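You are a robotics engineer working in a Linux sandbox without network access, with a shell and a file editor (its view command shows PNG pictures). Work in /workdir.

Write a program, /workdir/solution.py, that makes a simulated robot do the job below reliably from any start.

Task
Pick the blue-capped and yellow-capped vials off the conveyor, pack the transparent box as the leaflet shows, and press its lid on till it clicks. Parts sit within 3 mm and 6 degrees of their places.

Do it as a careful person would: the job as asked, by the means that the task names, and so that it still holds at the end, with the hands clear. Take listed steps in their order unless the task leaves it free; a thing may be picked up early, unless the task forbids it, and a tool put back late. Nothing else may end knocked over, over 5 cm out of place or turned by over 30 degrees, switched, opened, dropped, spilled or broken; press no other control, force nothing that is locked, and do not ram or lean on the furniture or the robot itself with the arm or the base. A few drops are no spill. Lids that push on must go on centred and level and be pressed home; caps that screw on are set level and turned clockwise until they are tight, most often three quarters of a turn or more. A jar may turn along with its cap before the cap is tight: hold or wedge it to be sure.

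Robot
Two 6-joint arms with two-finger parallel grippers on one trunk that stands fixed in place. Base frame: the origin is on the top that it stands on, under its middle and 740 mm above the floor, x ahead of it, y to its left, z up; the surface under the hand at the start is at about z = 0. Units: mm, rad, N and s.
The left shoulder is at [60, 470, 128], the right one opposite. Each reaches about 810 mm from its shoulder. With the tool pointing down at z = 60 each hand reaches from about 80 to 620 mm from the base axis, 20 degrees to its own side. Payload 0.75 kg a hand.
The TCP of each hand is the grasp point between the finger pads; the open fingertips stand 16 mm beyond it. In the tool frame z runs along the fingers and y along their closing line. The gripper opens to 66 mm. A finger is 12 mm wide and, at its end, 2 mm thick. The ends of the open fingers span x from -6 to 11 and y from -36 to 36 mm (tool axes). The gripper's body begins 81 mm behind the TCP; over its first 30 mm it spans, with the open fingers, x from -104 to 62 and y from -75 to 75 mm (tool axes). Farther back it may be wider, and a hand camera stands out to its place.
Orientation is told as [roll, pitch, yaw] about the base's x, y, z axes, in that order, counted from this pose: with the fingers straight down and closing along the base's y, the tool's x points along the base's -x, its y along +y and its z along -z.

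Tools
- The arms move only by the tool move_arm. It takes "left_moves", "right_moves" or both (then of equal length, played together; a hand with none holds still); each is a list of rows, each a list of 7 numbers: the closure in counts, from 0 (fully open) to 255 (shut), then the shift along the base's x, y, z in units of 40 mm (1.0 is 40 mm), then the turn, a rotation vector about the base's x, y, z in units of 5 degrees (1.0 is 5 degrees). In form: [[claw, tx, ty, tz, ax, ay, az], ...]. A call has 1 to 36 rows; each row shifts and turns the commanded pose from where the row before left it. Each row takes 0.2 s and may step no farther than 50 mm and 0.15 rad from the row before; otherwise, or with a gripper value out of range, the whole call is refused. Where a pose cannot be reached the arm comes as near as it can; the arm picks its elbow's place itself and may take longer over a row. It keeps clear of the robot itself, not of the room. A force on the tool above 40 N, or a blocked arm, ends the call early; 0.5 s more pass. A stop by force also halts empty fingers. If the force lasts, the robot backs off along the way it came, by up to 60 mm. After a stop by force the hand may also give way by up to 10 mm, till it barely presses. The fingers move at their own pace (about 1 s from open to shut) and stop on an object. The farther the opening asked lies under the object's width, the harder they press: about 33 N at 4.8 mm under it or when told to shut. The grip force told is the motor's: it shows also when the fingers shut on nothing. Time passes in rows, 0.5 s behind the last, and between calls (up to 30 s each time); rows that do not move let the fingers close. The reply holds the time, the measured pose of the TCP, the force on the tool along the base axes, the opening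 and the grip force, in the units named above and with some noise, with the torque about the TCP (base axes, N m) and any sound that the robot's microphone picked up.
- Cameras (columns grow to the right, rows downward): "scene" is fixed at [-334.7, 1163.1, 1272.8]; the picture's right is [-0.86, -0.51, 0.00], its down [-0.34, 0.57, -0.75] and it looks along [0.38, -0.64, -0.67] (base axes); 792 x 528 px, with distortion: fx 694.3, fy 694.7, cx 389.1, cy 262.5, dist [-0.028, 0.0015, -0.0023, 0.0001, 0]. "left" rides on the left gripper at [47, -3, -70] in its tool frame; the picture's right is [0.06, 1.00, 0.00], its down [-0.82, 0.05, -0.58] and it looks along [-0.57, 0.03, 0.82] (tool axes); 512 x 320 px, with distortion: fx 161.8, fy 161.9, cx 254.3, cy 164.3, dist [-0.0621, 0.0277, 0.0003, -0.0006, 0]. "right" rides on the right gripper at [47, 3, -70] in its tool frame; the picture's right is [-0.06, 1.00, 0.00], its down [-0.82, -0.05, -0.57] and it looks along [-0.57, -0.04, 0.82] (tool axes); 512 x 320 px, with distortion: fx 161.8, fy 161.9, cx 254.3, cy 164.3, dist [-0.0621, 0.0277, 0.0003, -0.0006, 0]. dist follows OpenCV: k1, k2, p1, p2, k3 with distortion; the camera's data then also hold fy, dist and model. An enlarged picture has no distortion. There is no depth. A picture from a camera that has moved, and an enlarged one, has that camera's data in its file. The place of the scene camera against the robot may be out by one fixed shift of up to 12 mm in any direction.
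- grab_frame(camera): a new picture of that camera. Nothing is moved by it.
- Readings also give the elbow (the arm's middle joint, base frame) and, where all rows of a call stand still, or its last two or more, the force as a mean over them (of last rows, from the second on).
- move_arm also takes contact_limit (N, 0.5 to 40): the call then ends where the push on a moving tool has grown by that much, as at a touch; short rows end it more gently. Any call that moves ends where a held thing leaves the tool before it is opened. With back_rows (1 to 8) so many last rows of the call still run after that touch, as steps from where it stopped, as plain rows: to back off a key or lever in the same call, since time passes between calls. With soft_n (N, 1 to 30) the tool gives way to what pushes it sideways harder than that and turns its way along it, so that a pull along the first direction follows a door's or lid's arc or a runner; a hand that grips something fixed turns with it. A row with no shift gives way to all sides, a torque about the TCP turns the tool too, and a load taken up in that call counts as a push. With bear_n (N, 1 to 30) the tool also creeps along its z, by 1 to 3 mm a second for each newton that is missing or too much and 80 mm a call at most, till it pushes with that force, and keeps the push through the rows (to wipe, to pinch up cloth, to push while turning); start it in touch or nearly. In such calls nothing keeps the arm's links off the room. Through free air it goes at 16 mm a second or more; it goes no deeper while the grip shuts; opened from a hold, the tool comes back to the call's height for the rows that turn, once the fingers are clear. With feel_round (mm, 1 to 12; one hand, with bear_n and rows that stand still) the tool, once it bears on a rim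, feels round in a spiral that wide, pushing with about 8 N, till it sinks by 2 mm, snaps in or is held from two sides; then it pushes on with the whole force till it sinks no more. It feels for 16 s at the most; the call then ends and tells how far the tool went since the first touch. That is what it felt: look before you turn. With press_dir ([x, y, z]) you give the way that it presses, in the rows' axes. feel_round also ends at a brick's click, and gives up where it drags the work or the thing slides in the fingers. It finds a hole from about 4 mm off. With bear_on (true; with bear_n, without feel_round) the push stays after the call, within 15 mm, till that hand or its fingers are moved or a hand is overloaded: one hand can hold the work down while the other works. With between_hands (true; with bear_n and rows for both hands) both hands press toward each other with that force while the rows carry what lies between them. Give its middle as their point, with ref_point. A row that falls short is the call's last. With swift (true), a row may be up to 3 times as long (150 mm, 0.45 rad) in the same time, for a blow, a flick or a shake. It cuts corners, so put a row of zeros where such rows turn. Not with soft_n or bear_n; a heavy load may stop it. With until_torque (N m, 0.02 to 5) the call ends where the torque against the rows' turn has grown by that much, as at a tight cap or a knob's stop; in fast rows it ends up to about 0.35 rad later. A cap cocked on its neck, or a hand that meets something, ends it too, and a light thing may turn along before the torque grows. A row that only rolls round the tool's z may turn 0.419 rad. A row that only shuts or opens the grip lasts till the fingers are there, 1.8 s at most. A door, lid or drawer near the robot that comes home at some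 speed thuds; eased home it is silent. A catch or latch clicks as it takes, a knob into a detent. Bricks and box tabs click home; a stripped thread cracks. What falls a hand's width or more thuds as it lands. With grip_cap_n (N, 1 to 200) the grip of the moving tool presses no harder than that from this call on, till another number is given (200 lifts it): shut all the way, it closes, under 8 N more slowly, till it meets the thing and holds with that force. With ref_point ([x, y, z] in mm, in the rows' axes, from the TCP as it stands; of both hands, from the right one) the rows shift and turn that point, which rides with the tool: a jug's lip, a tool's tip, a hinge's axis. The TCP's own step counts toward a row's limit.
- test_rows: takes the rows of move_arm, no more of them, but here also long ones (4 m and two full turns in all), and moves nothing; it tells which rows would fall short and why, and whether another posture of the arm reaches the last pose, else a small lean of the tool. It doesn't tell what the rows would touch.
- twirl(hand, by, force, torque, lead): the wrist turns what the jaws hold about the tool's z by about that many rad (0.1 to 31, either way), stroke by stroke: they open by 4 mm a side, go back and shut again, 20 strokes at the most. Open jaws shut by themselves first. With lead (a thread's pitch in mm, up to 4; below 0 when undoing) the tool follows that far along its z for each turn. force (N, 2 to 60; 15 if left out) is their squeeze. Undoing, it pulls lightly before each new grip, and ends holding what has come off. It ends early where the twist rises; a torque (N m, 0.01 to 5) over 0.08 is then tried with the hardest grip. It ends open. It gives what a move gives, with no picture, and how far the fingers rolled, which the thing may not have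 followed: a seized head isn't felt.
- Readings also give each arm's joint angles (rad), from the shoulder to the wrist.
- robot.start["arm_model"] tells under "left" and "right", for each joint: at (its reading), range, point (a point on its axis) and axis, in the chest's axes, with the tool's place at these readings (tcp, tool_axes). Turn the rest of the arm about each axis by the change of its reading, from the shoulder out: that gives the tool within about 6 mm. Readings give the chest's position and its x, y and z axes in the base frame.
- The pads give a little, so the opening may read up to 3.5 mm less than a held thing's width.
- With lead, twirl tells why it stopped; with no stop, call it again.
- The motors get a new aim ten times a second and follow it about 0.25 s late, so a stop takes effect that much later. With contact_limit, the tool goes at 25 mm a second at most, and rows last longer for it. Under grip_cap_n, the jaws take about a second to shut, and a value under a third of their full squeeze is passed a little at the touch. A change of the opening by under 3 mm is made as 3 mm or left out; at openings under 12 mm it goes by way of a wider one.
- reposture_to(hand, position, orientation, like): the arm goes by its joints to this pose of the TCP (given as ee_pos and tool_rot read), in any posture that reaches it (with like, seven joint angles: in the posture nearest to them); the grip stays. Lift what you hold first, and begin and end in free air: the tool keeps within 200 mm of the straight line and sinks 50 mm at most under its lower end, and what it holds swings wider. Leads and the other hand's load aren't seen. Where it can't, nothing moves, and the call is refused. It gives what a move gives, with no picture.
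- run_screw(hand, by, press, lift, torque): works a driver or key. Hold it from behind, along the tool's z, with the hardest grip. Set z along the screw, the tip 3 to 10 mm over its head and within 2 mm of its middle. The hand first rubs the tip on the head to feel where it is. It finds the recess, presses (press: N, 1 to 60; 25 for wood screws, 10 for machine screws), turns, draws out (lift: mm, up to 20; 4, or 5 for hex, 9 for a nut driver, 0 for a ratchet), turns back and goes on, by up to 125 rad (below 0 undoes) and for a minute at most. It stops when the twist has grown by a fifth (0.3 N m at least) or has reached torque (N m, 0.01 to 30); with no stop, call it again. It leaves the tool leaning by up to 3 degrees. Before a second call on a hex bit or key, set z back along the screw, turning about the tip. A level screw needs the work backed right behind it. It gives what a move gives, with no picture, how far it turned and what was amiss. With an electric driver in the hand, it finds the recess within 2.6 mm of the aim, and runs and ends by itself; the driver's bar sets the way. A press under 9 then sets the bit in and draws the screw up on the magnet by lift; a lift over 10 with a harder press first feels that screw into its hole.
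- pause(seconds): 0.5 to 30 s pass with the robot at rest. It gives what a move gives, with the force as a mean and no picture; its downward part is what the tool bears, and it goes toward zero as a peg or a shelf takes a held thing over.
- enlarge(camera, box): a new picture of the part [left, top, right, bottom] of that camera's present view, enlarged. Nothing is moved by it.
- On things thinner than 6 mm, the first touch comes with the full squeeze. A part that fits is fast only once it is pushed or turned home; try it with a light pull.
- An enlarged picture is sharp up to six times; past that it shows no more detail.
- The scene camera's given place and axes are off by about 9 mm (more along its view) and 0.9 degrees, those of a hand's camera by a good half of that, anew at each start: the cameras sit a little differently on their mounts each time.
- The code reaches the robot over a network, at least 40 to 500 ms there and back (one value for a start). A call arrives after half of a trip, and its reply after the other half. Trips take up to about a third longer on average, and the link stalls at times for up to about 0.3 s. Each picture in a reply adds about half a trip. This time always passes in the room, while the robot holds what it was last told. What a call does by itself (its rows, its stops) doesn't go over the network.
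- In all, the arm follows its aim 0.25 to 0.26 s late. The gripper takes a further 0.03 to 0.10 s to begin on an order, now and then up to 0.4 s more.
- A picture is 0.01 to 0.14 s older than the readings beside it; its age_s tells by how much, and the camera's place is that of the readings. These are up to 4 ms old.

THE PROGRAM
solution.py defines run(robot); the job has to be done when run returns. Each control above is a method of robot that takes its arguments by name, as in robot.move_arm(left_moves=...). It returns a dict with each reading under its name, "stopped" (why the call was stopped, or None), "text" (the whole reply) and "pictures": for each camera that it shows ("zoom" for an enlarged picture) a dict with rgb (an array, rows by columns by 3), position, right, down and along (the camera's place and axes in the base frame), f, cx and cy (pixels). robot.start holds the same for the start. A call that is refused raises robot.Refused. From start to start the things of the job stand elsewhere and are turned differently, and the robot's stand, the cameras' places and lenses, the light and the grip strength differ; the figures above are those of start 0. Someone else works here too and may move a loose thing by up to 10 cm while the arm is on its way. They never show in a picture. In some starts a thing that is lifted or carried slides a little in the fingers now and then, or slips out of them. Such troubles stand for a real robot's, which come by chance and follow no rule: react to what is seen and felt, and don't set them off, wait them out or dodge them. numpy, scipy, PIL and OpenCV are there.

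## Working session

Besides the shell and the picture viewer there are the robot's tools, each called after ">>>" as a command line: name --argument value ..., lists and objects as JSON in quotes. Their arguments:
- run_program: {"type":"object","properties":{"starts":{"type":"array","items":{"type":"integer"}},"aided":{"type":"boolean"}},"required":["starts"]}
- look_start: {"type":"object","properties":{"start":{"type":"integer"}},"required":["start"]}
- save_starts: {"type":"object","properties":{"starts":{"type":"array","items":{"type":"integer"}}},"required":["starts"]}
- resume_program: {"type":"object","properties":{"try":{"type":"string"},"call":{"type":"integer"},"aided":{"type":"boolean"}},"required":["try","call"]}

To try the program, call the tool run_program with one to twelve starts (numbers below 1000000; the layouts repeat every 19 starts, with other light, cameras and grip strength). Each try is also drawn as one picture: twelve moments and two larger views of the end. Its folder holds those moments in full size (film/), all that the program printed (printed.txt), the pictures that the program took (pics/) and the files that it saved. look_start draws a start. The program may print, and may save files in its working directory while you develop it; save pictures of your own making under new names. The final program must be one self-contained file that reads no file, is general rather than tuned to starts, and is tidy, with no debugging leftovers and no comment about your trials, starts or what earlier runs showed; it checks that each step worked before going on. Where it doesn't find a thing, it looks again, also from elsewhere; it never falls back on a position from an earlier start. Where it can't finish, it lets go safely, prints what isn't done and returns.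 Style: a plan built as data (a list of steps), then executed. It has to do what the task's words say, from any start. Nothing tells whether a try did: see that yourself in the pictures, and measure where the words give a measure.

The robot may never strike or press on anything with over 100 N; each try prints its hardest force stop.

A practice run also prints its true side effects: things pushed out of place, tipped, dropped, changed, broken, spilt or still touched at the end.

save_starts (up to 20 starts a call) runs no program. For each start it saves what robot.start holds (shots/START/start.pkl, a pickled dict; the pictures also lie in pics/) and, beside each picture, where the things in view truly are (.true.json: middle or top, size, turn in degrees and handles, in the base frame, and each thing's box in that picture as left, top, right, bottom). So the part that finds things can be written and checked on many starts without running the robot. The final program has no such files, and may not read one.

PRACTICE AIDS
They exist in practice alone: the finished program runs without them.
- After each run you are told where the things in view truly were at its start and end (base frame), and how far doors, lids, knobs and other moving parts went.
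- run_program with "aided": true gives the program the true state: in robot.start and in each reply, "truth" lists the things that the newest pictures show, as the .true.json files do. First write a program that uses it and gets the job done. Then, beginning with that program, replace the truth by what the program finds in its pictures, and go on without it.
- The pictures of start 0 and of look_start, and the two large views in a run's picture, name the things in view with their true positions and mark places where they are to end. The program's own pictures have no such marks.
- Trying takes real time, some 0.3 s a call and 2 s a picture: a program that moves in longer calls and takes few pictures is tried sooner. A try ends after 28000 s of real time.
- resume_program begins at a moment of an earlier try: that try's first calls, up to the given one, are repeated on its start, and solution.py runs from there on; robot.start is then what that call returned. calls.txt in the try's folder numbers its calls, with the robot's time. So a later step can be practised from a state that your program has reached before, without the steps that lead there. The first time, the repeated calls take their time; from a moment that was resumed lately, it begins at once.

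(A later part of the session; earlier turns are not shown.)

>>> run_program --starts '[112,113,114,115,116,117,118,119,120,121,122,123]'

```text
start 112: the program ran to its end; ended at 857 s after 506 calls; force stops 0; side effects: none; picture: runs/023_start112/film.png
truly, at the start (base frame, mm): vial insert middle [243.0, 459.0, 19.0], turned -124.0 degrees; blue-capped sample vial middle [438.0, 492.0, 74.0], turned -82.0 degrees; blue-capped sample vial middle [420.0, 418.0, 74.0], turned 28.0 degrees; yellow-capped solvent vial middle [426.0, 365.0, 74.0], turned -135.0 degrees; blue-capped sample vial middle [432.0, 302.0, 74.0], turned -117.0 degrees; blue-capped sample vial middle [438.0, 257.0, 74.0], turned 77.0 degrees; yellow-capped solvent vial middle [429.0, 183.0, 74.0], turned -91.0 degrees; blue-capped sample vial middle [432.0, 113.0, 74.0], turned -92.0 degrees; blue-capped sample vial middle [421.0, 1.0, 74.0], turned 124.0 degrees; yellow-capped solvent vial middle [434.0, -57.0, 74.0], turned -138.0 degrees; blue-capped sample vial middle [436.0, -129.0, 74.0], turned -91.0 degrees; blue-capped sample vial middle [427.0, -175.0, 74.0], turned -108.0 degrees; yellow-capped solvent vial middle [420.0, -242.0, 74.0], turned 54.0 degrees; desiccant canister middle [62.0, 138.0, 16.0], turned -164.0 degrees; transparent lid middle [156.0, -262.0, 16.0], turned -69.0 degrees; large transparent box middle [275.0, 125.0, 31.0], turned -90.0 degrees
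truly, at the end (base frame, mm): vial insert middle [273.0, 127.0, 23.0], turned -90.0 degrees; blue-capped sample vial middle [313.0, 173.0, 31.0], turned -97.0 degrees; blue-capped sample vial middle [313.0, 83.0, 31.0], turned 13.0 degrees; yellow-capped solvent vial middle [272.0, 173.0, 31.0], turned 180.0 degrees; blue-capped sample vial middle [231.0, 213.0, 31.0], turned -86.0 degrees; blue-capped sample vial middle [231.0, 81.0, 31.0], turned 106.0 degrees; yellow-capped solvent vial middle [274.0, 214.0, 31.0], turned -136.0 degrees; blue-capped sample vial middle [231.0, 172.0, 31.0], turned -48.0 degrees; blue-capped sample vial middle [313.0, 214.0, 31.0], turned -161.0 degrees; yellow-capped solvent vial middle [272.0, 81.0, 31.0], turned -109.0 degrees; blue-capped sample vial middle [314.0, 40.0, 31.0], turned -62.0 degrees; blue-capped sample vial middle [232.0, 40.0, 31.0], turned -48.0 degrees; yellow-capped solvent vial middle [272.0, 40.0, 31.0], turned 114.0 degrees; desiccant canister middle [272.0, 128.0, 38.0], turned -134.0 degrees; transparent lid middle [275.0, 126.0, 72.0], turned -90.0 degrees; large transparent box middle [275.0, 126.0, 31.0], turned -90.0 degrees
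real 1007 s, cpu 80 s, calls 506, pictures 154

start 113: the program ran to its end; ended at 1010 s after 608 calls; force stops 0; side effects: none; picture: runs/023_start113/film.png
truly, at the start (base frame, mm): vial insert middle [127.0, 235.0, 19.0], turned -65.0 degrees; blue-capped sample vial middle [435.0, 325.0, 74.0], turned -102.0 degrees; blue-capped sample vial middle [436.0, 265.0, 74.0], turned -87.0 degrees; yellow-capped solvent vial middle [421.0, 383.0, 74.0], turned -111.0 degrees; blue-capped sample vial middle [432.0, 152.0, 74.0], turned -117.0 degrees; blue-capped sample vial middle [420.0, 82.0, 74.0], turned 57.0 degrees; yellow-capped solvent vial middle [429.0, 33.0, 74.0], turned -91.0 degrees; blue-capped sample vial middle [426.0, -26.0, 74.0], turned -84.0 degrees; blue-capped sample vial middle [434.0, -146.0, 74.0], turned -117.0 degrees; yellow-capped solvent vial middle [434.0, -207.0, 74.0], turned -138.0 degrees; blue-capped sample vial middle [429.0, -278.0, 74.0], turned -89.0 degrees; blue-capped sample vial middle [427.0, -325.0, 74.0], turned -108.0 degrees; yellow-capped solvent vial middle [428.0, -387.0, 74.0], turned -125.0 degrees; desiccant canister middle [297.0, -186.0, 16.0], turned 4.0 degrees; transparent lid middle [267.0, -340.0, 16.0], turned 151.0 degrees; red-capped sample vial middle [434.0, -84.0, 74.0], turned -134.0 degrees
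truly, at the end (base frame, mm): vial insert middle [273.0, -26.0, 23.0], turned -90.0 degrees; blue-capped sample vial middle [313.0, 60.0, 31.0], turned -178.0 degrees; blue-capped sample vial middle [231.0, 18.0, 31.0], turned -57.0 degrees; yellow-capped solvent vial middle [272.0, 19.0, 31.0], turned -158.0 degrees; blue-capped sample vial middle [231.0, 60.0, 31.0], turned -164.0 degrees; blue-capped sample vial middle [313.0, 19.0, 31.0], turned 72.0 degrees; yellow-capped solvent vial middle [272.0, 60.0, 31.0], turned -137.0 degrees; blue-capped sample vial middle [312.0, -72.0, 31.0], turned -100.0 degrees; blue-capped sample vial middle [231.0, -113.0, 31.0], turned -164.0 degrees; yellow-capped solvent vial middle [272.0, -113.0, 31.0], turned -94.0 degrees; blue-capped sample vial middle [231.0, -72.0, 31.0], turned -105.0 degrees; blue-capped sample vial middle [313.0, -113.0, 31.0], turned -48.0 degrees; yellow-capped solvent vial middle [272.0, -72.0, 31.0], turned -81.0 degrees; desiccant canister middle [297.0, -187.0, 16.0], turned 5.0 degrees; transparent lid middle [267.0, -340.0, 16.0], turned 151.0 degrees; red-capped sample vial middle [434.0, -84.0, 74.0], turned -134.0 degrees
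put the desiccant into the middle of the insert: the desiccant does not go in
put the desiccant into the middle of the insert: the desiccant does not go in
put the desiccant into the middle of the insert: the desiccant does not go in
Not done: put the desiccant into the middle of the insert; press the lid on till it clicks; take the hands clear
real 1106 s, cpu 80 s, calls 608, pictures 185

start 114: the program ran to its end; ended at 819 s after 476 calls; force stops 0; side effects: none; picture: runs/023_start114/film.png
truly, at the start (base frame, mm): vial insert middle [243.0, 385.0, 19.0], turned 99.0 degrees; blue-capped sample vial middle [439.0, 426.0, 74.0], turned -99.0 degrees; blue-capped sample vial middle [428.0, 365.0, 74.0], turned -101.0 degrees; yellow-capped solvent vial middle [426.0, 315.0, 74.0], turned -135.0 degrees; blue-capped sample vial middle [432.0, 252.0, 74.0], turned -117.0 degrees; blue-capped sample vial middle [435.0, 195.0, 74.0], turned -50.0 degrees; yellow-capped solvent vial middle [429.0, 133.0, 74.0], turned -91.0 degrees; blue-capped sample vial middle [426.0, 74.0, 74.0], turned -84.0 degrees; blue-capped sample vial middle [434.0, -46.0, 74.0], turned -117.0 degrees; yellow-capped solvent vial middle [434.0, -107.0, 74.0], turned -138.0 degrees; blue-capped sample vial middle [437.0, -333.0, 74.0], turned 63.0 degrees; blue-capped sample vial middle [427.0, -225.0, 74.0], turned -108.0 degrees; yellow-capped solvent vial middle [428.0, -287.0, 74.0], turned -125.0 degrees; desiccant canister middle [125.0, -103.0, 16.0], turned 106.0 degrees; transparent lid middle [229.0, -258.0, 16.0], turned -143.0 degrees; red-capped sample vial middle [434.0, 16.0, 74.0], turned -134.0 degrees
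truly, at the end (base frame, mm): vial insert middle [273.0, 75.0, 23.0], turned 90.0 degrees; blue-capped sample vial middle [313.0, 30.0, 31.0], turned -129.0 degrees; blue-capped sample vial middle [313.0, 161.0, 31.0], turned -162.0 degrees; yellow-capped solvent vial middle [272.0, 120.0, 31.0], turned -166.0 degrees; blue-capped sample vial middle [313.0, 120.0, 31.0], turned -102.0 degrees; blue-capped sample vial middle [231.0, 120.0, 31.0], turned -35.0 degrees; yellow-capped solvent vial middle [272.0, 160.0, 31.0], turned -124.0 degrees; blue-capped sample vial middle [231.0, 161.0, 31.0], turned -128.0 degrees; blue-capped sample vial middle [313.0, -10.0, 31.0], turned -87.0 degrees; yellow-capped solvent vial middle [272.0, 31.0, 31.0], turned -125.0 degrees; blue-capped sample vial middle [231.0, -10.0, 31.0], turned 138.0 degrees; blue-capped sample vial middle [231.0, 30.0, 31.0], turned -123.0 degrees; yellow-capped solvent vial middle [272.0, -12.0, 31.0], turned -51.0 degrees; desiccant canister middle [273.0, 74.0, 38.0], turned 136.0 degrees; transparent lid middle [274.0, 74.0, 72.0], turned -90.0 degrees
real 913 s, cpu 69 s, calls 476, pictures 144

start 115: the program ran to its end; ended at 789 s after 467 calls; force stops 0; side effects: none; picture: runs/023_start115/film.png
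truly, at the start (base frame, mm): vial insert middle [260.0, 364.0, 19.0], turned 36.0 degrees; blue-capped sample vial middle [421.0, 370.0, 74.0], turned 170.0 degrees; blue-capped sample vial middle [422.0, 443.0, 74.0], turned -91.0 degrees; yellow-capped solvent vial middle [426.0, 265.0, 74.0], turned -135.0 degrees; blue-capped sample vial middle [432.0, 202.0, 74.0], turned -117.0 degrees; blue-capped sample vial middle [435.0, 145.0, 74.0], turned -50.0 degrees; yellow-capped solvent vial middle [429.0, 83.0, 74.0], turned -91.0 degrees; blue-capped sample vial middle [430.0, 25.0, 74.0], turned -97.0 degrees; blue-capped sample vial middle [434.0, -96.0, 74.0], turned -117.0 degrees; yellow-capped solvent vial middle [434.0, -157.0, 74.0], turned -138.0 degrees; blue-capped sample vial middle [429.0, -225.0, 74.0], turned -98.0 degrees; blue-capped sample vial middle [427.0, -275.0, 74.0], turned -108.0 degrees; yellow-capped solvent vial middle [428.0, -337.0, 74.0], turned -125.0 degrees; desiccant canister middle [504.0, 17.0, 16.0], turned -151.0 degrees; transparent lid middle [279.0, -317.0, 16.0], turned -162.0 degrees; red-capped sample vial middle [434.0, -34.0, 74.0], turned -134.0 degrees
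truly, at the end (base frame, mm): vial insert middle [273.0, 26.0, 23.0], turned -90.0 degrees; blue-capped sample vial middle [314.0, 113.0, 31.0], turned 110.0 degrees; blue-capped sample vial middle [232.0, 72.0, 31.0], turned -107.0 degrees; yellow-capped solvent vial middle [273.0, 112.0, 31.0], turned -180.0 degrees; blue-capped sample vial middle [314.0, 71.0, 31.0], turned -102.0 degrees; blue-capped sample vial middle [232.0, 113.0, 31.0], turned -6.0 degrees; yellow-capped solvent vial middle [272.0, 72.0, 31.0], turned -106.0 degrees; blue-capped sample vial middle [314.0, -18.0, 31.0], turned -82.0 degrees; blue-capped sample vial middle [314.0, -61.0, 31.0], turned -88.0 degrees; yellow-capped solvent vial middle [273.0, -61.0, 31.0], turned -93.0 degrees; blue-capped sample vial middle [232.0, -20.0, 31.0], turned -127.0 degrees; blue-capped sample vial middle [232.0, -61.0, 31.0], turned -138.0 degrees; yellow-capped solvent vial middle [273.0, -20.0, 31.0], turned -80.0 degrees; desiccant canister middle [274.0, 25.0, 38.0], turned -136.0 degrees; transparent lid middle [274.0, 26.0, 72.0], turned -90.0 degrees
real 873 s, cpu 67 s, calls 467, pictures 147

start 116: the program ran to its end; ended at 770 s after 444 calls; force stops 0; side effects: none; picture: runs/023_start116/film.png
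truly, at the start (base frame, mm): vial insert middle [168.0, 186.0, 19.0], turned 114.0 degrees; blue-capped sample vial middle [421.0, 290.0, 74.0], turned 39.0 degrees; blue-capped sample vial middle [426.0, 176.0, 74.0], turned -102.0 degrees; yellow-capped solvent vial middle [425.0, 115.0, 74.0], turned -135.0 degrees; blue-capped sample vial middle [435.0, 65.0, 74.0], turned -12.0 degrees; blue-capped sample vial middle [435.0, -5.0, 74.0], turned -50.0 degrees; yellow-capped solvent vial middle [432.0, -84.0, 74.0], turned 125.0 degrees; blue-capped sample vial middle [435.0, -135.0, 74.0], turned -86.0 degrees; blue-capped sample vial middle [434.0, -246.0, 74.0], turned -117.0 degrees; yellow-capped solvent vial middle [434.0, -307.0, 74.0], turned -138.0 degrees; blue-capped sample vial middle [430.0, -375.0, 74.0], turned -101.0 degrees; blue-capped sample vial middle [420.0, -474.0, 74.0], turned 30.0 degrees; yellow-capped solvent vial middle [424.0, -517.0, 74.0], turned 10.0 degrees; desiccant canister middle [485.0, -415.0, 16.0], turned -62.0 degrees; transparent lid middle [254.0, -430.0, 16.0], turned -28.0 degrees; red-capped sample vial middle [434.0, -184.0, 74.0], turned -134.0 degrees
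truly, at the end (base frame, mm): vial insert middle [273.0, -125.0, 23.0], turned 90.0 degrees; blue-capped sample vial middle [314.0, -39.0, 31.0], turned -6.0 degrees; blue-capped sample vial middle [233.0, -38.0, 31.0], turned -146.0 degrees; yellow-capped solvent vial middle [274.0, -39.0, 31.0], turned -180.0 degrees; blue-capped sample vial middle [233.0, -79.0, 31.0], turned -75.0 degrees; blue-capped sample vial middle [313.0, -80.0, 31.0], turned -80.0 degrees; yellow-capped solvent vial middle [273.0, -80.0, 31.0], turned 140.0 degrees; blue-capped sample vial middle [231.0, -212.0, 31.0], turned -129.0 degrees; blue-capped sample vial middle [231.0, -170.0, 31.0], turned -147.0 degrees; yellow-capped solvent vial middle [272.0, -211.0, 31.0], turned -93.0 degrees; blue-capped sample vial middle [313.0, -212.0, 31.0], turned -41.0 degrees; blue-capped sample vial middle [313.0, -171.0, 31.0], turned 60.0 degrees; yellow-capped solvent vial middle [272.0, -171.0, 31.0], turned 53.0 degrees; desiccant canister middle [273.0, -126.0, 38.0], turned -2.0 degrees; transparent lid middle [274.0, -125.0, 72.0], turned 90.0 degrees; red-capped sample vial middle [434.0, -184.0, 74.0], turned -134.0 degrees
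real 855 s, cpu 75 s, calls 444, pictures 140

start 117: the program ran to its end; ended at 707 s after 450 calls; force stops 3, the hardest at 50 N; side effects: none; picture: runs/023_start117/film.png
truly, at the start (base frame, mm): vial insert middle [214.0, 239.0, 19.0], turned 165.0 degrees; blue-capped sample vial middle [430.0, 346.0, 74.0], turned -91.0 degrees; blue-capped sample vial middle [426.0, 276.0, 74.0], turned -102.0 degrees; yellow-capped solvent vial middle [425.0, 215.0, 74.0], turned -135.0 degrees; blue-capped sample vial middle [432.0, 152.0, 74.0], turned -117.0 degrees; blue-capped sample vial middle [435.0, 95.0, 74.0], turned -50.0 degrees; yellow-capped solvent vial middle [429.0, 33.0, 74.0], turned -91.0 degrees; blue-capped sample vial middle [435.0, -17.0, 74.0], turned -88.0 degrees; blue-capped sample vial middle [434.0, -146.0, 74.0], turned -117.0 degrees; yellow-capped solvent vial middle [434.0, -227.0, 74.0], turned 66.0 degrees; blue-capped sample vial middle [438.0, -371.0, 74.0], turned -166.0 degrees; blue-capped sample vial middle [427.0, -325.0, 74.0], turned -108.0 degrees; yellow-capped solvent vial middle [421.0, -443.0, 74.0], turned -67.0 degrees; desiccant canister middle [543.0, -113.0, 16.0], turned -82.0 degrees; transparent lid middle [260.0, -489.0, 16.0], turned 63.0 degrees; large transparent box middle [275.0, -25.0, 31.0], turned -90.0 degrees
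truly, at the end (base frame, mm): vial insert middle [273.0, -23.0, 23.0], turned 90.0 degrees; blue-capped sample vial middle [231.0, 64.0, 31.0], turned -169.0 degrees; blue-capped sample vial middle [231.0, 23.0, 31.0], turned -89.0 degrees; yellow-capped solvent vial middle [272.0, 23.0, 31.0], turned -164.0 degrees; blue-capped sample vial middle [313.0, 64.0, 31.0], turned -164.0 degrees; blue-capped sample vial middle [313.0, 23.0, 31.0], turned -38.0 degrees; yellow-capped solvent vial middle [273.0, 64.0, 31.0], turned -137.0 degrees; blue-capped sample vial middle [313.0, -68.0, 31.0], turned -104.0 degrees; blue-capped sample vial middle [231.0, -109.0, 31.0], turned -163.0 degrees; yellow-capped solvent vial middle [272.0, -68.0, 31.0], turned 95.0 degrees; blue-capped sample vial middle [231.0, -68.0, 31.0], turned -168.0 degrees; blue-capped sample vial middle [312.0, -110.0, 31.0], turned -34.0 degrees; yellow-capped solvent vial middle [273.0, -109.0, 31.0], turned 6.0 degrees; desiccant canister middle [543.0, -113.0, 16.0], turned -82.0 degrees; transparent lid middle [260.0, -489.0, 16.0], turned 63.0 degrees; red-capped sample vial middle [434.0, -84.0, 74.0], turned -134.0 degrees
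put the desiccant into the middle of the insert: the right arm was stopped in row 8 (right hand): the force on the tool passed its limit at 50 N (the readings are from after the stop)
put the desiccant into the middle of the insert: the right arm was stopped in row 5 (right hand): the force on the tool passed its limit at 50 N (the readings are from after the stop)
put the desiccant into the middle of the insert: the right arm was stopped in row 4 (right hand): the force on the tool passed its limit at 47 N (the readings are from after the stop)
Not done: put the desiccant into the middle of the insert; press the lid on till it clicks; take the hands clear
real 825 s, cpu 66 s, calls 450, pictures 138

start 118: the program ran to its end; ended at 738 s after 455 calls; force stops 0; side effects: none; picture: runs/023_start118/film.png
truly, at the start (base frame, mm): vial insert middle [198.0, 255.0, 19.0], turned 95.0 degrees; blue-capped sample vial middle [439.0, 355.0, 74.0], turned -102.0 degrees; blue-capped sample vial middle [426.0, 276.0, 74.0], turned -102.0 degrees; yellow-capped solvent vial middle [439.0, 202.0, 74.0], turned 127.0 degrees; blue-capped sample vial middle [432.0, 152.0, 74.0], turned -117.0 degrees; blue-capped sample vial middle [435.0, 95.0, 74.0], turned -50.0 degrees; yellow-capped solvent vial middle [429.0, 33.0, 74.0], turned -91.0 degrees; blue-capped sample vial middle [426.0, -26.0, 74.0], turned -84.0 degrees; blue-capped sample vial middle [421.0, -129.0, 74.0], turned 150.0 degrees; yellow-capped solvent vial middle [434.0, -207.0, 74.0], turned -138.0 degrees; blue-capped sample vial middle [423.0, -268.0, 74.0], turned -91.0 degrees; blue-capped sample vial middle [427.0, -325.0, 74.0], turned -108.0 degrees; yellow-capped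 solvent vial middle [428.0, -387.0, 74.0], turned -125.0 degrees; desiccant canister middle [149.0, 15.0, 16.0], turned -5.0 degrees; transparent lid middle [257.0, -308.0, 16.0], turned 10.0 degrees; red-capped sample vial middle [434.0, -84.0, 74.0], turned -134.0 degrees
truly, at the end (base frame, mm): vial insert middle [273.0, -23.0, 23.0], turned 90.0 degrees; blue-capped sample vial middle [232.0, 64.0, 31.0], turned -175.0 degrees; blue-capped sample vial middle [231.0, 22.0, 31.0], turned -87.0 degrees; yellow-capped solvent vial middle [272.0, 23.0, 31.0], turned 98.0 degrees; blue-capped sample vial middle [313.0, 64.0, 31.0], turned -147.0 degrees; blue-capped sample vial middle [313.0, 23.0, 31.0], turned -35.0 degrees; yellow-capped solvent vial middle [272.0, 64.0, 31.0], turned -136.0 degrees; blue-capped sample vial middle [232.0, -108.0, 31.0], turned -129.0 degrees; blue-capped sample vial middle [231.0, -68.0, 31.0], turned 105.0 degrees; yellow-capped solvent vial middle [272.0, -68.0, 31.0], turned -107.0 degrees; blue-capped sample vial middle [313.0, -110.0, 31.0], turned -121.0 degrees; blue-capped sample vial middle [313.0, -68.0, 31.0], turned -92.0 degrees; yellow-capped solvent vial middle [273.0, -109.0, 31.0], turned -65.0 degrees; desiccant canister middle [272.0, -23.0, 38.0], turned -20.0 degrees; transparent lid middle [274.0, -24.0, 72.0], turned 90.0 degrees
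real 869 s, cpu 68 s, calls 455, pictures 140

start 119: the program ran to its end; ended at 771 s after 449 calls; force stops 0; side effects: none; picture: runs/023_start119/film.png
truly, at the start (base frame, mm): vial insert middle [161.0, 272.0, 19.0], turned -50.0 degrees; blue-capped sample vial middle [433.0, 333.0, 74.0], turned -88.0 degrees; blue-capped sample vial middle [426.0, 276.0, 74.0], turned -102.0 degrees; yellow-capped solvent vial middle [426.0, 379.0, 74.0], turned -57.0 degrees; blue-capped sample vial middle [432.0, 152.0, 74.0], turned -117.0 degrees; blue-capped sample vial middle [435.0, 95.0, 74.0], turned -50.0 degrees; yellow-capped solvent vial middle [429.0, 33.0, 74.0], turned -91.0 degrees; blue-capped sample vial middle [434.0, -146.0, 74.0], turned -117.0 degrees; yellow-capped solvent vial middle [434.0, -207.0, 74.0], turned -138.0 degrees; blue-capped sample vial middle [425.0, -266.0, 74.0], turned -90.0 degrees; blue-capped sample vial middle [430.0, -342.0, 74.0], turned -79.0 degrees; yellow-capped solvent vial middle [428.0, -387.0, 74.0], turned -125.0 degrees; desiccant canister middle [115.0, -60.0, 16.0], turned 31.0 degrees; transparent lid middle [258.0, -425.0, 16.0], turned -97.0 degrees; red-capped sample vial middle [434.0, -84.0, 74.0], turned -134.0 degrees; large transparent box middle [275.0, -25.0, 31.0], turned -90.0 degrees
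truly, at the end (base frame, mm): vial insert middle [273.0, -26.0, 23.0], turned -90.0 degrees; blue-capped sample vial middle [314.0, 61.0, 31.0], turned -163.0 degrees; blue-capped sample vial middle [231.0, 19.0, 31.0], turned -72.0 degrees; yellow-capped solvent vial middle [272.0, 20.0, 31.0], turned -102.0 degrees; blue-capped sample vial middle [232.0, 61.0, 31.0], turned -162.0 degrees; blue-capped sample vial middle [313.0, 20.0, 31.0], turned -36.0 degrees; yellow-capped solvent vial middle [273.0, 61.0, 31.0], turned -136.0 degrees; blue-capped sample vial middle [313.0, -72.0, 31.0], turned -98.0 degrees; blue-capped sample vial middle [231.0, -112.0, 31.0], turned -163.0 degrees; yellow-capped solvent vial middle [273.0, -113.0, 31.0], turned -93.0 degrees; blue-capped sample vial middle [231.0, -72.0, 31.0], turned -106.0 degrees; blue-capped sample vial middle [313.0, -113.0, 31.0], turned -19.0 degrees; yellow-capped solvent vial middle [273.0, -72.0, 31.0], turned -65.0 degrees; desiccant canister middle [273.0, -27.0, 38.0], turned -6.0 degrees; transparent lid middle [274.0, -26.0, 72.0], turned -90.0 degrees
put the desiccant into the middle of the insert: the desiccant is no longer where it was
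real 856 s, cpu 66 s, calls 449, pictures 140

start 120: the program ran to its end; ended at 770 s after 443 calls; force stops 0; side effects: none; picture: runs/023_start120/film.png
truly, at the start (base frame, mm): vial insert middle [68.0, 266.0, 19.0], turned -31.0 degrees; blue-capped sample vial middle [339.0, 408.0, 74.0], turned 121.0 degrees; blue-capped sample vial middle [331.0, 160.0, 74.0], turned -161.0 degrees; yellow-capped solvent vial middle [325.0, 215.0, 74.0], turned -135.0 degrees; blue-capped sample vial middle [320.0, 346.0, 74.0], turned -20.0 degrees; blue-capped sample vial middle [335.0, 95.0, 74.0], turned -50.0 degrees; yellow-capped solvent vial middle [329.0, 33.0, 74.0], turned -91.0 degrees; blue-capped sample vial middle [326.0, -26.0, 74.0], turned -84.0 degrees; blue-capped sample vial middle [339.0, -154.0, 74.0], turned 33.0 degrees; yellow-capped solvent vial middle [334.0, -207.0, 74.0], turned -138.0 degrees; blue-capped sample vial middle [325.0, -266.0, 74.0], turned -90.0 degrees; blue-capped sample vial middle [327.0, -325.0, 74.0], turned -108.0 degrees; yellow-capped solvent vial middle [328.0, -387.0, 74.0], turned -125.0 degrees; desiccant canister middle [432.0, -135.0, 16.0], turned 109.0 degrees; transparent lid middle [104.0, -279.0, 16.0], turned -3.0 degrees; red-capped sample vial middle [334.0, -84.0, 74.0], turned -134.0 degrees
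truly, at the end (base frame, mm): vial insert middle [174.0, -23.0, 23.0], turned -90.0 degrees; blue-capped sample vial middle [214.0, 64.0, 31.0], turned 46.0 degrees; blue-capped sample vial middle [133.0, 23.0, 31.0], turned 109.0 degrees; yellow-capped solvent vial middle [174.0, 64.0, 31.0], turned 180.0 degrees; blue-capped sample vial middle [132.0, 64.0, 31.0], turned -80.0 degrees; blue-capped sample vial middle [214.0, 23.0, 31.0], turned -19.0 degrees; yellow-capped solvent vial middle [173.0, 23.0, 31.0], turned -106.0 degrees; blue-capped sample vial middle [134.0, -110.0, 31.0], turned -40.0 degrees; blue-capped sample vial middle [132.0, -69.0, 31.0], turned 3.0 degrees; yellow-capped solvent vial middle [173.0, -110.0, 31.0], turned -108.0 degrees; blue-capped sample vial middle [214.0, -69.0, 31.0], turned -105.0 degrees; blue-capped sample vial middle [214.0, -110.0, 31.0], turned -62.0 degrees; yellow-capped solvent vial middle [173.0, -69.0, 31.0], turned -66.0 degrees; desiccant canister middle [174.0, -23.0, 38.0], turned 168.0 degrees; transparent lid middle [175.0, -24.0, 72.0], turned 90.0 degrees; red-capped sample vial middle [334.0, -84.0, 74.0], turned -134.0 degrees
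real 862 s, cpu 70 s, calls 443, pictures 143

start 121: the program ran to its end; ended at 924 s after 460 calls; force stops 0; side effects: none; picture: runs/023_start121/film.png
truly, at the start (base frame, mm): vial insert middle [161.0, 274.0, 19.0], turned -144.0 degrees; blue-capped sample vial middle [335.0, 366.0, 74.0], turned 0.0 degrees; blue-capped sample vial middle [339.0, 291.0, 74.0], turned 116.0 degrees; yellow-capped solvent vial middle [325.0, 215.0, 74.0], turned -135.0 degrees; blue-capped sample vial middle [332.0, 152.0, 74.0], turned -117.0 degrees; blue-capped sample vial middle [335.0, 95.0, 74.0], turned -50.0 degrees; yellow-capped solvent vial middle [329.0, 33.0, 74.0], turned -91.0 degrees; blue-capped sample vial middle [328.0, -31.0, 74.0], turned -94.0 degrees; blue-capped sample vial middle [334.0, -146.0, 74.0], turned -117.0 degrees; yellow-capped solvent vial middle [334.0, -207.0, 74.0], turned -138.0 degrees; blue-capped sample vial middle [325.0, -266.0, 74.0], turned -90.0 degrees; blue-capped sample vial middle [327.0, -325.0, 74.0], turned -108.0 degrees; yellow-capped solvent vial middle [328.0, -387.0, 74.0], turned -125.0 degrees; desiccant canister middle [414.0, -354.0, 16.0], turned 123.0 degrees; transparent lid middle [205.0, -272.0, 16.0], turned 9.0 degrees; red-capped sample vial middle [334.0, -84.0, 74.0], turned -134.0 degrees
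truly, at the end (base frame, mm): vial insert middle [173.0, -24.0, 23.0], turned -90.0 degrees; blue-capped sample vial middle [131.0, 21.0, 31.0], turned -2.0 degrees; blue-capped sample vial middle [213.0, 62.0, 31.0], turned 56.0 degrees; yellow-capped solvent vial middle [172.0, 62.0, 31.0], turned 177.0 degrees; blue-capped sample vial middle [213.0, 21.0, 31.0], turned -89.0 degrees; blue-capped sample vial middle [131.0, 62.0, 31.0], turned -80.0 degrees; yellow-capped solvent vial middle [173.0, 21.0, 31.0], turned -107.0 degrees; blue-capped sample vial middle [131.0, -111.0, 31.0], turned -48.0 degrees; blue-capped sample vial middle [213.0, -69.0, 31.0], turned -163.0 degrees; yellow-capped solvent vial middle [172.0, -111.0, 31.0], turned -108.0 degrees; blue-capped sample vial middle [131.0, -70.0, 31.0], turned -91.0 degrees; blue-capped sample vial middle [214.0, -111.0, 31.0], turned -48.0 degrees; yellow-capped solvent vial middle [173.0, -70.0, 31.0], turned -66.0 degrees; desiccant canister middle [173.0, -24.0, 38.0], turned -178.0 degrees; transparent lid middle [174.0, -24.0, 72.0], turned 90.0 degrees; red-capped sample vial middle [334.0, -84.0, 74.0], turned -134.0 degrees
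real 1010 s, cpu 78 s, calls 460, pictures 148

start 122: the program ran to its end; ended at 1081 s after 530 calls; force stops 0; side effects: none; picture: runs/023_start122/film.png
truly, at the start (base frame, mm): vial insert middle [159.0, 291.0, 19.0], turned 29.0 degrees; blue-capped sample vial middle [385.0, 456.0, 74.0], turned 102.0 degrees; blue-capped sample vial middle [371.0, 352.0, 74.0], turned -156.0 degrees; yellow-capped solvent vial middle [390.0, 266.0, 74.0], turned 79.0 degrees; blue-capped sample vial middle [380.0, 407.0, 74.0], turned -15.0 degrees; blue-capped sample vial middle [385.0, 145.0, 74.0], turned -50.0 degrees; yellow-capped solvent vial middle [379.0, 83.0, 74.0], turned -91.0 degrees; blue-capped sample vial middle [376.0, 24.0, 74.0], turned -84.0 degrees; blue-capped sample vial middle [384.0, -96.0, 74.0], turned -117.0 degrees; yellow-capped solvent vial middle [389.0, -141.0, 74.0], turned 9.0 degrees; blue-capped sample vial middle [375.0, -203.0, 74.0], turned -88.0 degrees; blue-capped sample vial middle [377.0, -275.0, 74.0], turned -108.0 degrees; yellow-capped solvent vial middle [382.0, -395.0, 74.0], turned -83.0 degrees; transparent lid middle [106.0, -274.0, 16.0], turned -25.0 degrees; red-capped sample vial middle [384.0, -34.0, 74.0], turned -134.0 degrees; large transparent box middle [225.0, 25.0, 31.0], turned -90.0 degrees
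truly, at the end (base frame, mm): vial insert middle [223.0, 24.0, 23.0], turned 90.0 degrees; blue-capped sample vial middle [264.0, 68.0, 31.0], turned 102.0 degrees; blue-capped sample vial middle [181.0, -21.0, 31.0], turned -156.0 degrees; yellow-capped solvent vial middle [223.0, 69.0, 31.0], turned 48.0 degrees; blue-capped sample vial middle [181.0, 69.0, 31.0], turned -15.0 degrees; blue-capped sample vial middle [181.0, 111.0, 31.0], turned -95.0 degrees; yellow-capped solvent vial middle [223.0, 111.0, 31.0], turned -135.0 degrees; blue-capped sample vial middle [263.0, 109.0, 31.0], turned -70.0 degrees; blue-capped sample vial middle [263.0, -63.0, 31.0], turned -88.0 degrees; yellow-capped solvent vial middle [223.0, -63.0, 31.0], turned 54.0 degrees; blue-capped sample vial middle [181.0, -63.0, 31.0], turned -126.0 degrees; blue-capped sample vial middle [263.0, -22.0, 31.0], turned -108.0 degrees; yellow-capped solvent vial middle [222.0, -22.0, 31.0], turned -25.0 degrees; desiccant canister middle [222.0, 24.0, 38.0], turned -75.0 degrees; transparent lid middle [224.0, 25.0, 72.0], turned -90.0 degrees
put the desiccant into the middle of the insert: the desiccant does not go in
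real 1104 s, cpu 76 s, calls 530, pictures 159

start 123: the program ran to its end; ended at 861 s after 456 calls; force stops 0; side effects: none; picture: runs/023_start123/film.png
truly, at the start (base frame, mm): vial insert middle [182.0, 309.0, 19.0], turned -15.0 degrees; blue-capped sample vial middle [421.0, 423.0, 74.0], turned -124.0 degrees; blue-capped sample vial middle [435.0, 374.0, 74.0], turned -103.0 degrees; yellow-capped solvent vial middle [426.0, 315.0, 74.0], turned -135.0 degrees; blue-capped sample vial middle [432.0, 252.0, 74.0], turned -117.0 degrees; blue-capped sample vial middle [424.0, 470.0, 74.0], turned 94.0 degrees; yellow-capped solvent vial middle [429.0, 133.0, 74.0], turned -91.0 degrees; blue-capped sample vial middle [426.0, 74.0, 74.0], turned -84.0 degrees; blue-capped sample vial middle [435.0, -96.0, 74.0], turned 16.0 degrees; yellow-capped solvent vial middle [422.0, 178.0, 74.0], turned 35.0 degrees; blue-capped sample vial middle [425.0, -166.0, 74.0], turned -90.0 degrees; blue-capped sample vial middle [427.0, -225.0, 74.0], turned -108.0 degrees; yellow-capped solvent vial middle [429.0, -304.0, 74.0], turned 47.0 degrees; desiccant canister middle [139.0, 92.0, 16.0], turned -102.0 degrees; transparent lid middle [166.0, -270.0, 16.0], turned -55.0 degrees; red-capped sample vial middle [434.0, 16.0, 74.0], turned -134.0 degrees
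truly, at the end (base frame, mm): vial insert middle [273.0, 75.0, 23.0], turned -90.0 degrees; blue-capped sample vial middle [231.0, 162.0, 31.0], turned 161.0 degrees; blue-capped sample vial middle [231.0, 121.0, 31.0], turned -103.0 degrees; yellow-capped solvent vial middle [272.0, 121.0, 31.0], turned -163.0 degrees; blue-capped sample vial middle [313.0, 162.0, 31.0], turned -176.0 degrees; blue-capped sample vial middle [313.0, 121.0, 31.0], turned 70.0 degrees; yellow-capped solvent vial middle [272.0, 162.0, 31.0], turned -136.0 degrees; blue-capped sample vial middle [313.0, 31.0, 31.0], turned -69.0 degrees; blue-capped sample vial middle [231.0, 30.0, 31.0], turned -18.0 degrees; yellow-capped solvent vial middle [272.0, 31.0, 31.0], turned 20.0 degrees; blue-capped sample vial middle [313.0, -11.0, 31.0], turned -60.0 degrees; blue-capped sample vial middle [231.0, -10.0, 31.0], turned -137.0 degrees; yellow-capped solvent vial middle [272.0, -10.0, 31.0], turned 91.0 degrees; desiccant canister middle [273.0, 76.0, 38.0], turned -89.0 degrees; transparent lid middle [274.0, 75.0, 72.0], turned -90.0 degrees
put the desiccant into the middle of the insert: the desiccant is no longer where it was
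real 919 s, cpu 70 s, calls 456, pictures 140
```

```bash
cd /workdir && python st.py 023 q | cut -c1-420
```

```text
== 023_start112
  88 r y c0.8 L25 | 0.4 (x1.9 y0.4 h36.9 s-24 r0.0 0.84) w22.5 H0.3 0.2 H0.2 0.7[z-4] 0.7[z+3] 0.8 1.9[z+6] <NO 1.9@13> (x0.8 y0.4 h37.3 s-30 r-0.3 0.86) H0.3 H0.3 1.7 H0.1 1.3 1.3[z-3] 0.4 1.7[z+7] <NO 1.7@14> (x-0.2 y0.4 h37.8 s-34 r-0.5 0.86) H0.1 3.7[z-5] H0.4 0.3 1.5[z+9] <NO 1.5@16> H0.4 1.7 H0.0 1.1 1.6[z+3] 1.4[z-3] 1.1 <1.3@8> 1.6 1.2 <1.1@2>
 146 r y c0.4 L15 | 0.2 (x0.8 y0.4 h36.7 s-14 r0.1 0.83) w22.5 H1.2 0.6 (x0.7 y0.3 h36.9 s-14 r0.7 0.73) H0.2 0.7 2.5[z+6] <NO 2.5@13> (x-0.5 y0.3 h37.1 s-20 r0.9 0.88) H0.4 H0.3 0.4[z+3] H0.4 1.5 0.6 0.8 (x-0.5 y0.3 h37.1 s-21 r0.7 0.61) <0.5@9> 0.3 <0.4@2>
 230 l b c6.3 L25 | (x-0.2 y0.5 h40.2 s-23 r0.1 1.00) w22.5 H2.8 1.1 H0.3 0.2 3.1[z+5] <NO 3.1@12> (x-2.1 y0.6 h41.1 s-33 r0.3 0.83) H2.5 H0.5 0.3 H0.3 0.2 2.2 (x-2.3 y0.6 h41.4 s-34 r0.6 0.79) <1.9@8> 1.7 (x-2.2 y0.5 h41.4 s-33 r0.6 0.66) <2.1@1>
 288 r b c3.8 L20 | 1.5 (x1.2 y-0.1 h42.5 s-19 r0.5 0.84) w20.4 H1.0 0.9 H0.1 0.3 2.3[z+6] <NO 2.3@13> (x1.6 y0.3 h42.1 s-22 r1.9 0.95) H0.2 1.7 H0.4 1.6 0.3[z+4] 0.8[z+3] <1.0@11> 1.0 (x1.4 y0.4 h42.5 s-23 r1.9 0.68) <0.9@2>
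== 023_start113
 381 r d c1.7 L10 | 1.7 (x0.0 y0.1 h30.9 s-10 r0.0 1.00) w18.1 H0.9 2.1 H0.6 0.7 1.0 UNSEEN <NO 1.0@11> H0.7 0.2 H0.3 1.3 1.0 1.8 0.8 UNSEEN <NO 0.9@13> H0.3 0.7 H0.5 1.1 0.4 0.7 UNSEEN <NO 0.5@11> H0.3 0.7[z+3] H0.2 0.4 0.7 UNSEEN <NO 0.6@12> H0.4 1.8[z+3] H0.1 0.9 1.5 1.0 0.4[z+4] UNSEEN <NO 0.2@15> H0.2 1.5 H0.2 0.5 0.9 UNSEEN <NO 1.0@11>
      [448] TROUBLE the desiccant does not go in
      
 456 r d c2.7 L10 | 0.5 (x0.0 y0.1 h31.6 s-10 r0.1 1.00) w17.9 H2.2 1.5 H0.2 0.5 1.1 UNSEEN <NO 1.0@12> H0.2 1.0 H0.3 0.4 0.9 <0.9@11> 0.3 UNSEEN <NO 0.6@1> H0.3 1.6 H0.5 0.4 0.7 UNSEEN <NO 0.8@12> H0.7 0.7 H0.4 0.6 1.2 UNSEEN <NO 0.7@11> H1.0 0.7 H0.4 0.8 0.7 0.5 UNSEEN <NO 0.6@11> H0.3 0.8 H0.3 0.8 1.6 0.5 0.5 <0.8@13> 0.7[z+3] 0.3 UNSEEN <NO 0.4@2>
      [526] TROUBLE the desiccant does not go in
      
 534 r d c2.9 L5 | (x-0.3 y0.4 h30.7 s-5 r0.0 1.00) w17.6 H3.8 0.7 H0.3 0.8 0.8 0.2 0.8 UNSEEN <NO 0.8@12> H0.4 0.5 H0.3 0.5 0.4 UNSEEN <NO 0.7@12> H0.0 0.6[z+5] H0.1 0.9 1.0 1.0 0.1 UNSEEN <NO 0.4@12> H0.1 0.8 H0.2 0.3 0.3 UNSEEN <NO 0.3@13> H0.3 1.8 H0.2 0.7 0.5 0.8 UNSEEN <NO 0.8@12> H0.2 0.8 H0.2 1.3 1.6 0.5 0.6 UNSEEN <NO 0.5@13>
      [602] TROUBLE the desiccant does not go in
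      
== 023_start114
 217 l b c4.9 L15 | (x-0.1 y0.5 h43.5 s-13 r0.0 1.00) w20.4 H0.4 0.2 H0.1 0.6 3.4[z+6] <NO 3.4@13> (x-0.1 y0.4 h43.7 s-18 r-0.1 1.00) H0.3 2.9 H0.2 0.8 1.3 0.7 0.6 <0.6@8> 0.3 (x-0.1 y0.3 h43.7 s-18 r-0.1 0.67) <0.6@1>
 348 l b c0.3 L15 | (x-0.8 y0.3 h37.2 s-13 r0.2 1.00) w22.4 H1.7 1.3 H0.3 1.0 0.4 2.4[z+6] <NO 2.4@13> (x-1.6 y0.3 h37.2 s-18 r-0.1 1.00) H0.2 2.5[z-4] H0.3 0.3 1.5[z+6] <NO 1.5@13> H0.3 0.8 H0.1 0.5 0.8 <0.6@8> 0.9 <0.6@2>
 387 l b c2.6 L15 | (x0.9 y0.3 h37.5 s-13 r0.2 1.00) w22.4 H2.5 1.1 kept 0.4 1.2 <1.1@7> 1.2 (x1.0 y0.3 h37.4 s-13 r0.2 0.67) <1.0@1>
 440 r l c4.0 L25 | (x-0.7 y0.2 h23.6 s-25 r0.3 0.85) w13.2 0.1 0.3 1.9[z+5] <NO 1.9@6> 1.6[z+4] 0.2 0.4[z+3] <0.1@4> 1.0 <1.2@2> snap
== 023_start115
  30 l i c1.0 L0 | (x-0.4 y0.0 h29.1 s-0 r-0.1 0.98) w29.1 0.9 1.0 0.3 0.9[z+7] <NO 0.9@56> 0.5 0.7 1.1 0.6 0.7 <1.0@50> 2.7[z+3] 1.0 <1.0@0>
== 023_start116
== 023_start117
 212 l b c0.6 L15 | 1.5 (x1.5 y0.3 h37.1 s-13 r0.1 1.00) w22.3 H0.7 1.1 H0.3 1.8 1.5 0.9 2.4[z+7] <NO 2.4@14> (x0.5 y0.3 h37.3 s-20 r-0.3 1.00) H0.3 H0.1 2.8 H0.2 0.9 0.1 1.2 <1.0@9> 0.7 <1.0@2>
 324 r b c3.0 L5 | 2.2 (x2.2 y0.3 h41.8 s-4 r-0.2 0.97) w20.0 H0.9 1.3 H0.5 1.1 0.5 1.6[z+6] <NO 1.6@13> H1.1 0.3 H0.1 1.4 0.3 1.1 <1.3@7> 1.1 <1.4@1>
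 423 r d c5.6 L25 |
      [428]    ## ['stopped in row 8 (right hand): the force on the tool passed its limit at 50 N (the readings are from after the stop); the commanded pose
      
      [428] TROUBLE the right arm was stopped in row 8 (right hand): the force on the tool passed its limit at 50 N (the readings are from after the stop)
      
 433 r d c9.1 L30 |
      [438]    ## ['stopped in row 5 (right hand): the force on the tool passed its limit at 50 N (the readings are from after the stop); the commanded pose
      
      [438] TROUBLE the right arm was stopped in row 5 (right hand): the force on the tool passed its limit at 50 N (the readings are from after the stop)
      
 443 r d c13.2 L25 |
      [448]    ## ['stopped in row 4 (right hand): the force on the tool passed its limit at 47 N (the readings are from after the stop); the commanded pose
      
      [448] TROUBLE the right arm was stopped in row 4 (right hand): the force on the tool passed its limit at 47 N (the readings are from after the stop)
      
== 023_start118
 185 l b c4.6 L35 | (x-0.3 y0.3 h40.0 s-33 r-0.2 0.90) w22.4 H1.5 1.4 H0.1 2.8 2.3 0.8 0.2[z+7] <NO 0.2@14> H0.3 0.7 H0.4 0.8 1.3 0.6 2.2[z+7] <NO 2.2@14> (x-1.8 y0.3 h41.0 s-38 r-0.0 0.78) H0.3 2.7 H0.1 1.2 0.4 1.4 <1.2@7> 1.2 <1.3@2>
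== 023_start119
 306 r b c1.2 L15 | (x0.5 y0.3 h37.0 s-13 r-0.2 1.00) w22.4 H0.8 0.1 H0.1 1.2 0.2 2.2[z+7] <NO 2.2@14> (x-0.2 y0.2 h37.1 s-18 r-0.6 0.99) H0.3 2.4 H0.3 0.8 1.0 1.2 0.6 <0.5@8> 0.6 (x-0.1 y0.3 h37.1 s-18 r-0.7 0.72) <0.4@1>
 390 r d c1.7 L10 | None
      [393] TROUBLE the desiccant is no longer where it was
      
== 023_start120
  30 l i c0.9 L5 | (x-0.4 y-0.3 h29.8 s-5 r-0.3 0.97) w28.8 0.3 0.6 0.7[z+3] (x-0.5 y-0.3 h29.6 s-8 r-0.0 0.96) <NO 0.4@52> 1.9 1.3 2.0[z+7] 1.5[z+3] 1.1 <1.0@50> 1.5[z+4] 0.6 <0.8@2>
 239 r b c2.1 L15 | (x0.9 y0.3 h36.4 s-13 r-0.1 1.00) w22.3 H3.0 0.7 kept 0.7 0.8 <1.0@8> 0.8 (x1.0 y0.4 h36.3 s-13 r-0.2 0.70) <0.7@1>
 285 l b c1.4 L5 | 0.3 (x1.5 y-0.1 h37.1 s-3 r0.1 1.00) w22.3 H2.9 1.0 H0.5 1.0 1.0 1.2 4.4[z+4] (x-0.6 y0.0 h37.5 s-15 r-0.5 0.99) <NO 4.5@12> H0.5 H0.4 0.2[z+4] H0.4 0.5 0.3 <0.1@7> 0.5 <0.4@0>
== 023_start121
== 023_start122
 387 r d c1.7 L10 | 0.9 (x-0.9 y0.6 h30.2 s-9 r0.1 1.00) w18.1 H1.8 1.1 H0.3 1.5 0.6 0.8 UNSEEN <NO 0.4@12> H0.3 0.5[z+6] H0.2 1.4 0.5 1.3 (x0.3 y0.8 h29.5 s30 r-3.3 0.62) <NO 1.3@13> (x-0.9 y0.6 h30.2 s-10 r-0.0 0.84) H1.8 1.7 kept 1.4 1.6 1.8 0.3 UNSEEN <NO 0.3@12> H0.4 0.7[z+5] H0.5 1.5 0.5 0.4 UNSEEN <NO 0.4@12> H0.3 1.1[z+3] H0.2 1.6 1.9 1.7[z-3] 1.1 UNSEEN <NO 1.3@13> H0.3 1.7 H0.1 0.2 0.4 (x0.3 y0.8 h29.8 s31 
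      [456] TROUBLE the desiccant does not go in
      
 495 r l c3.0 L10 | 1.2 (x-1.0 y0.3 h22.6 s-10 r-0.3 0.93) w13.1 1.8 0.8 0.5 1.3[z+4] <NO 1.3@5> 1.2[z+3] 0.5 0.3 <0.2@2> <0.2@2> snap
== 023_start123
 393 l d c1.7 L10 | None
      [397] TROUBLE the desiccant is no longer where it was
      
transfers 185 blocked 43
```

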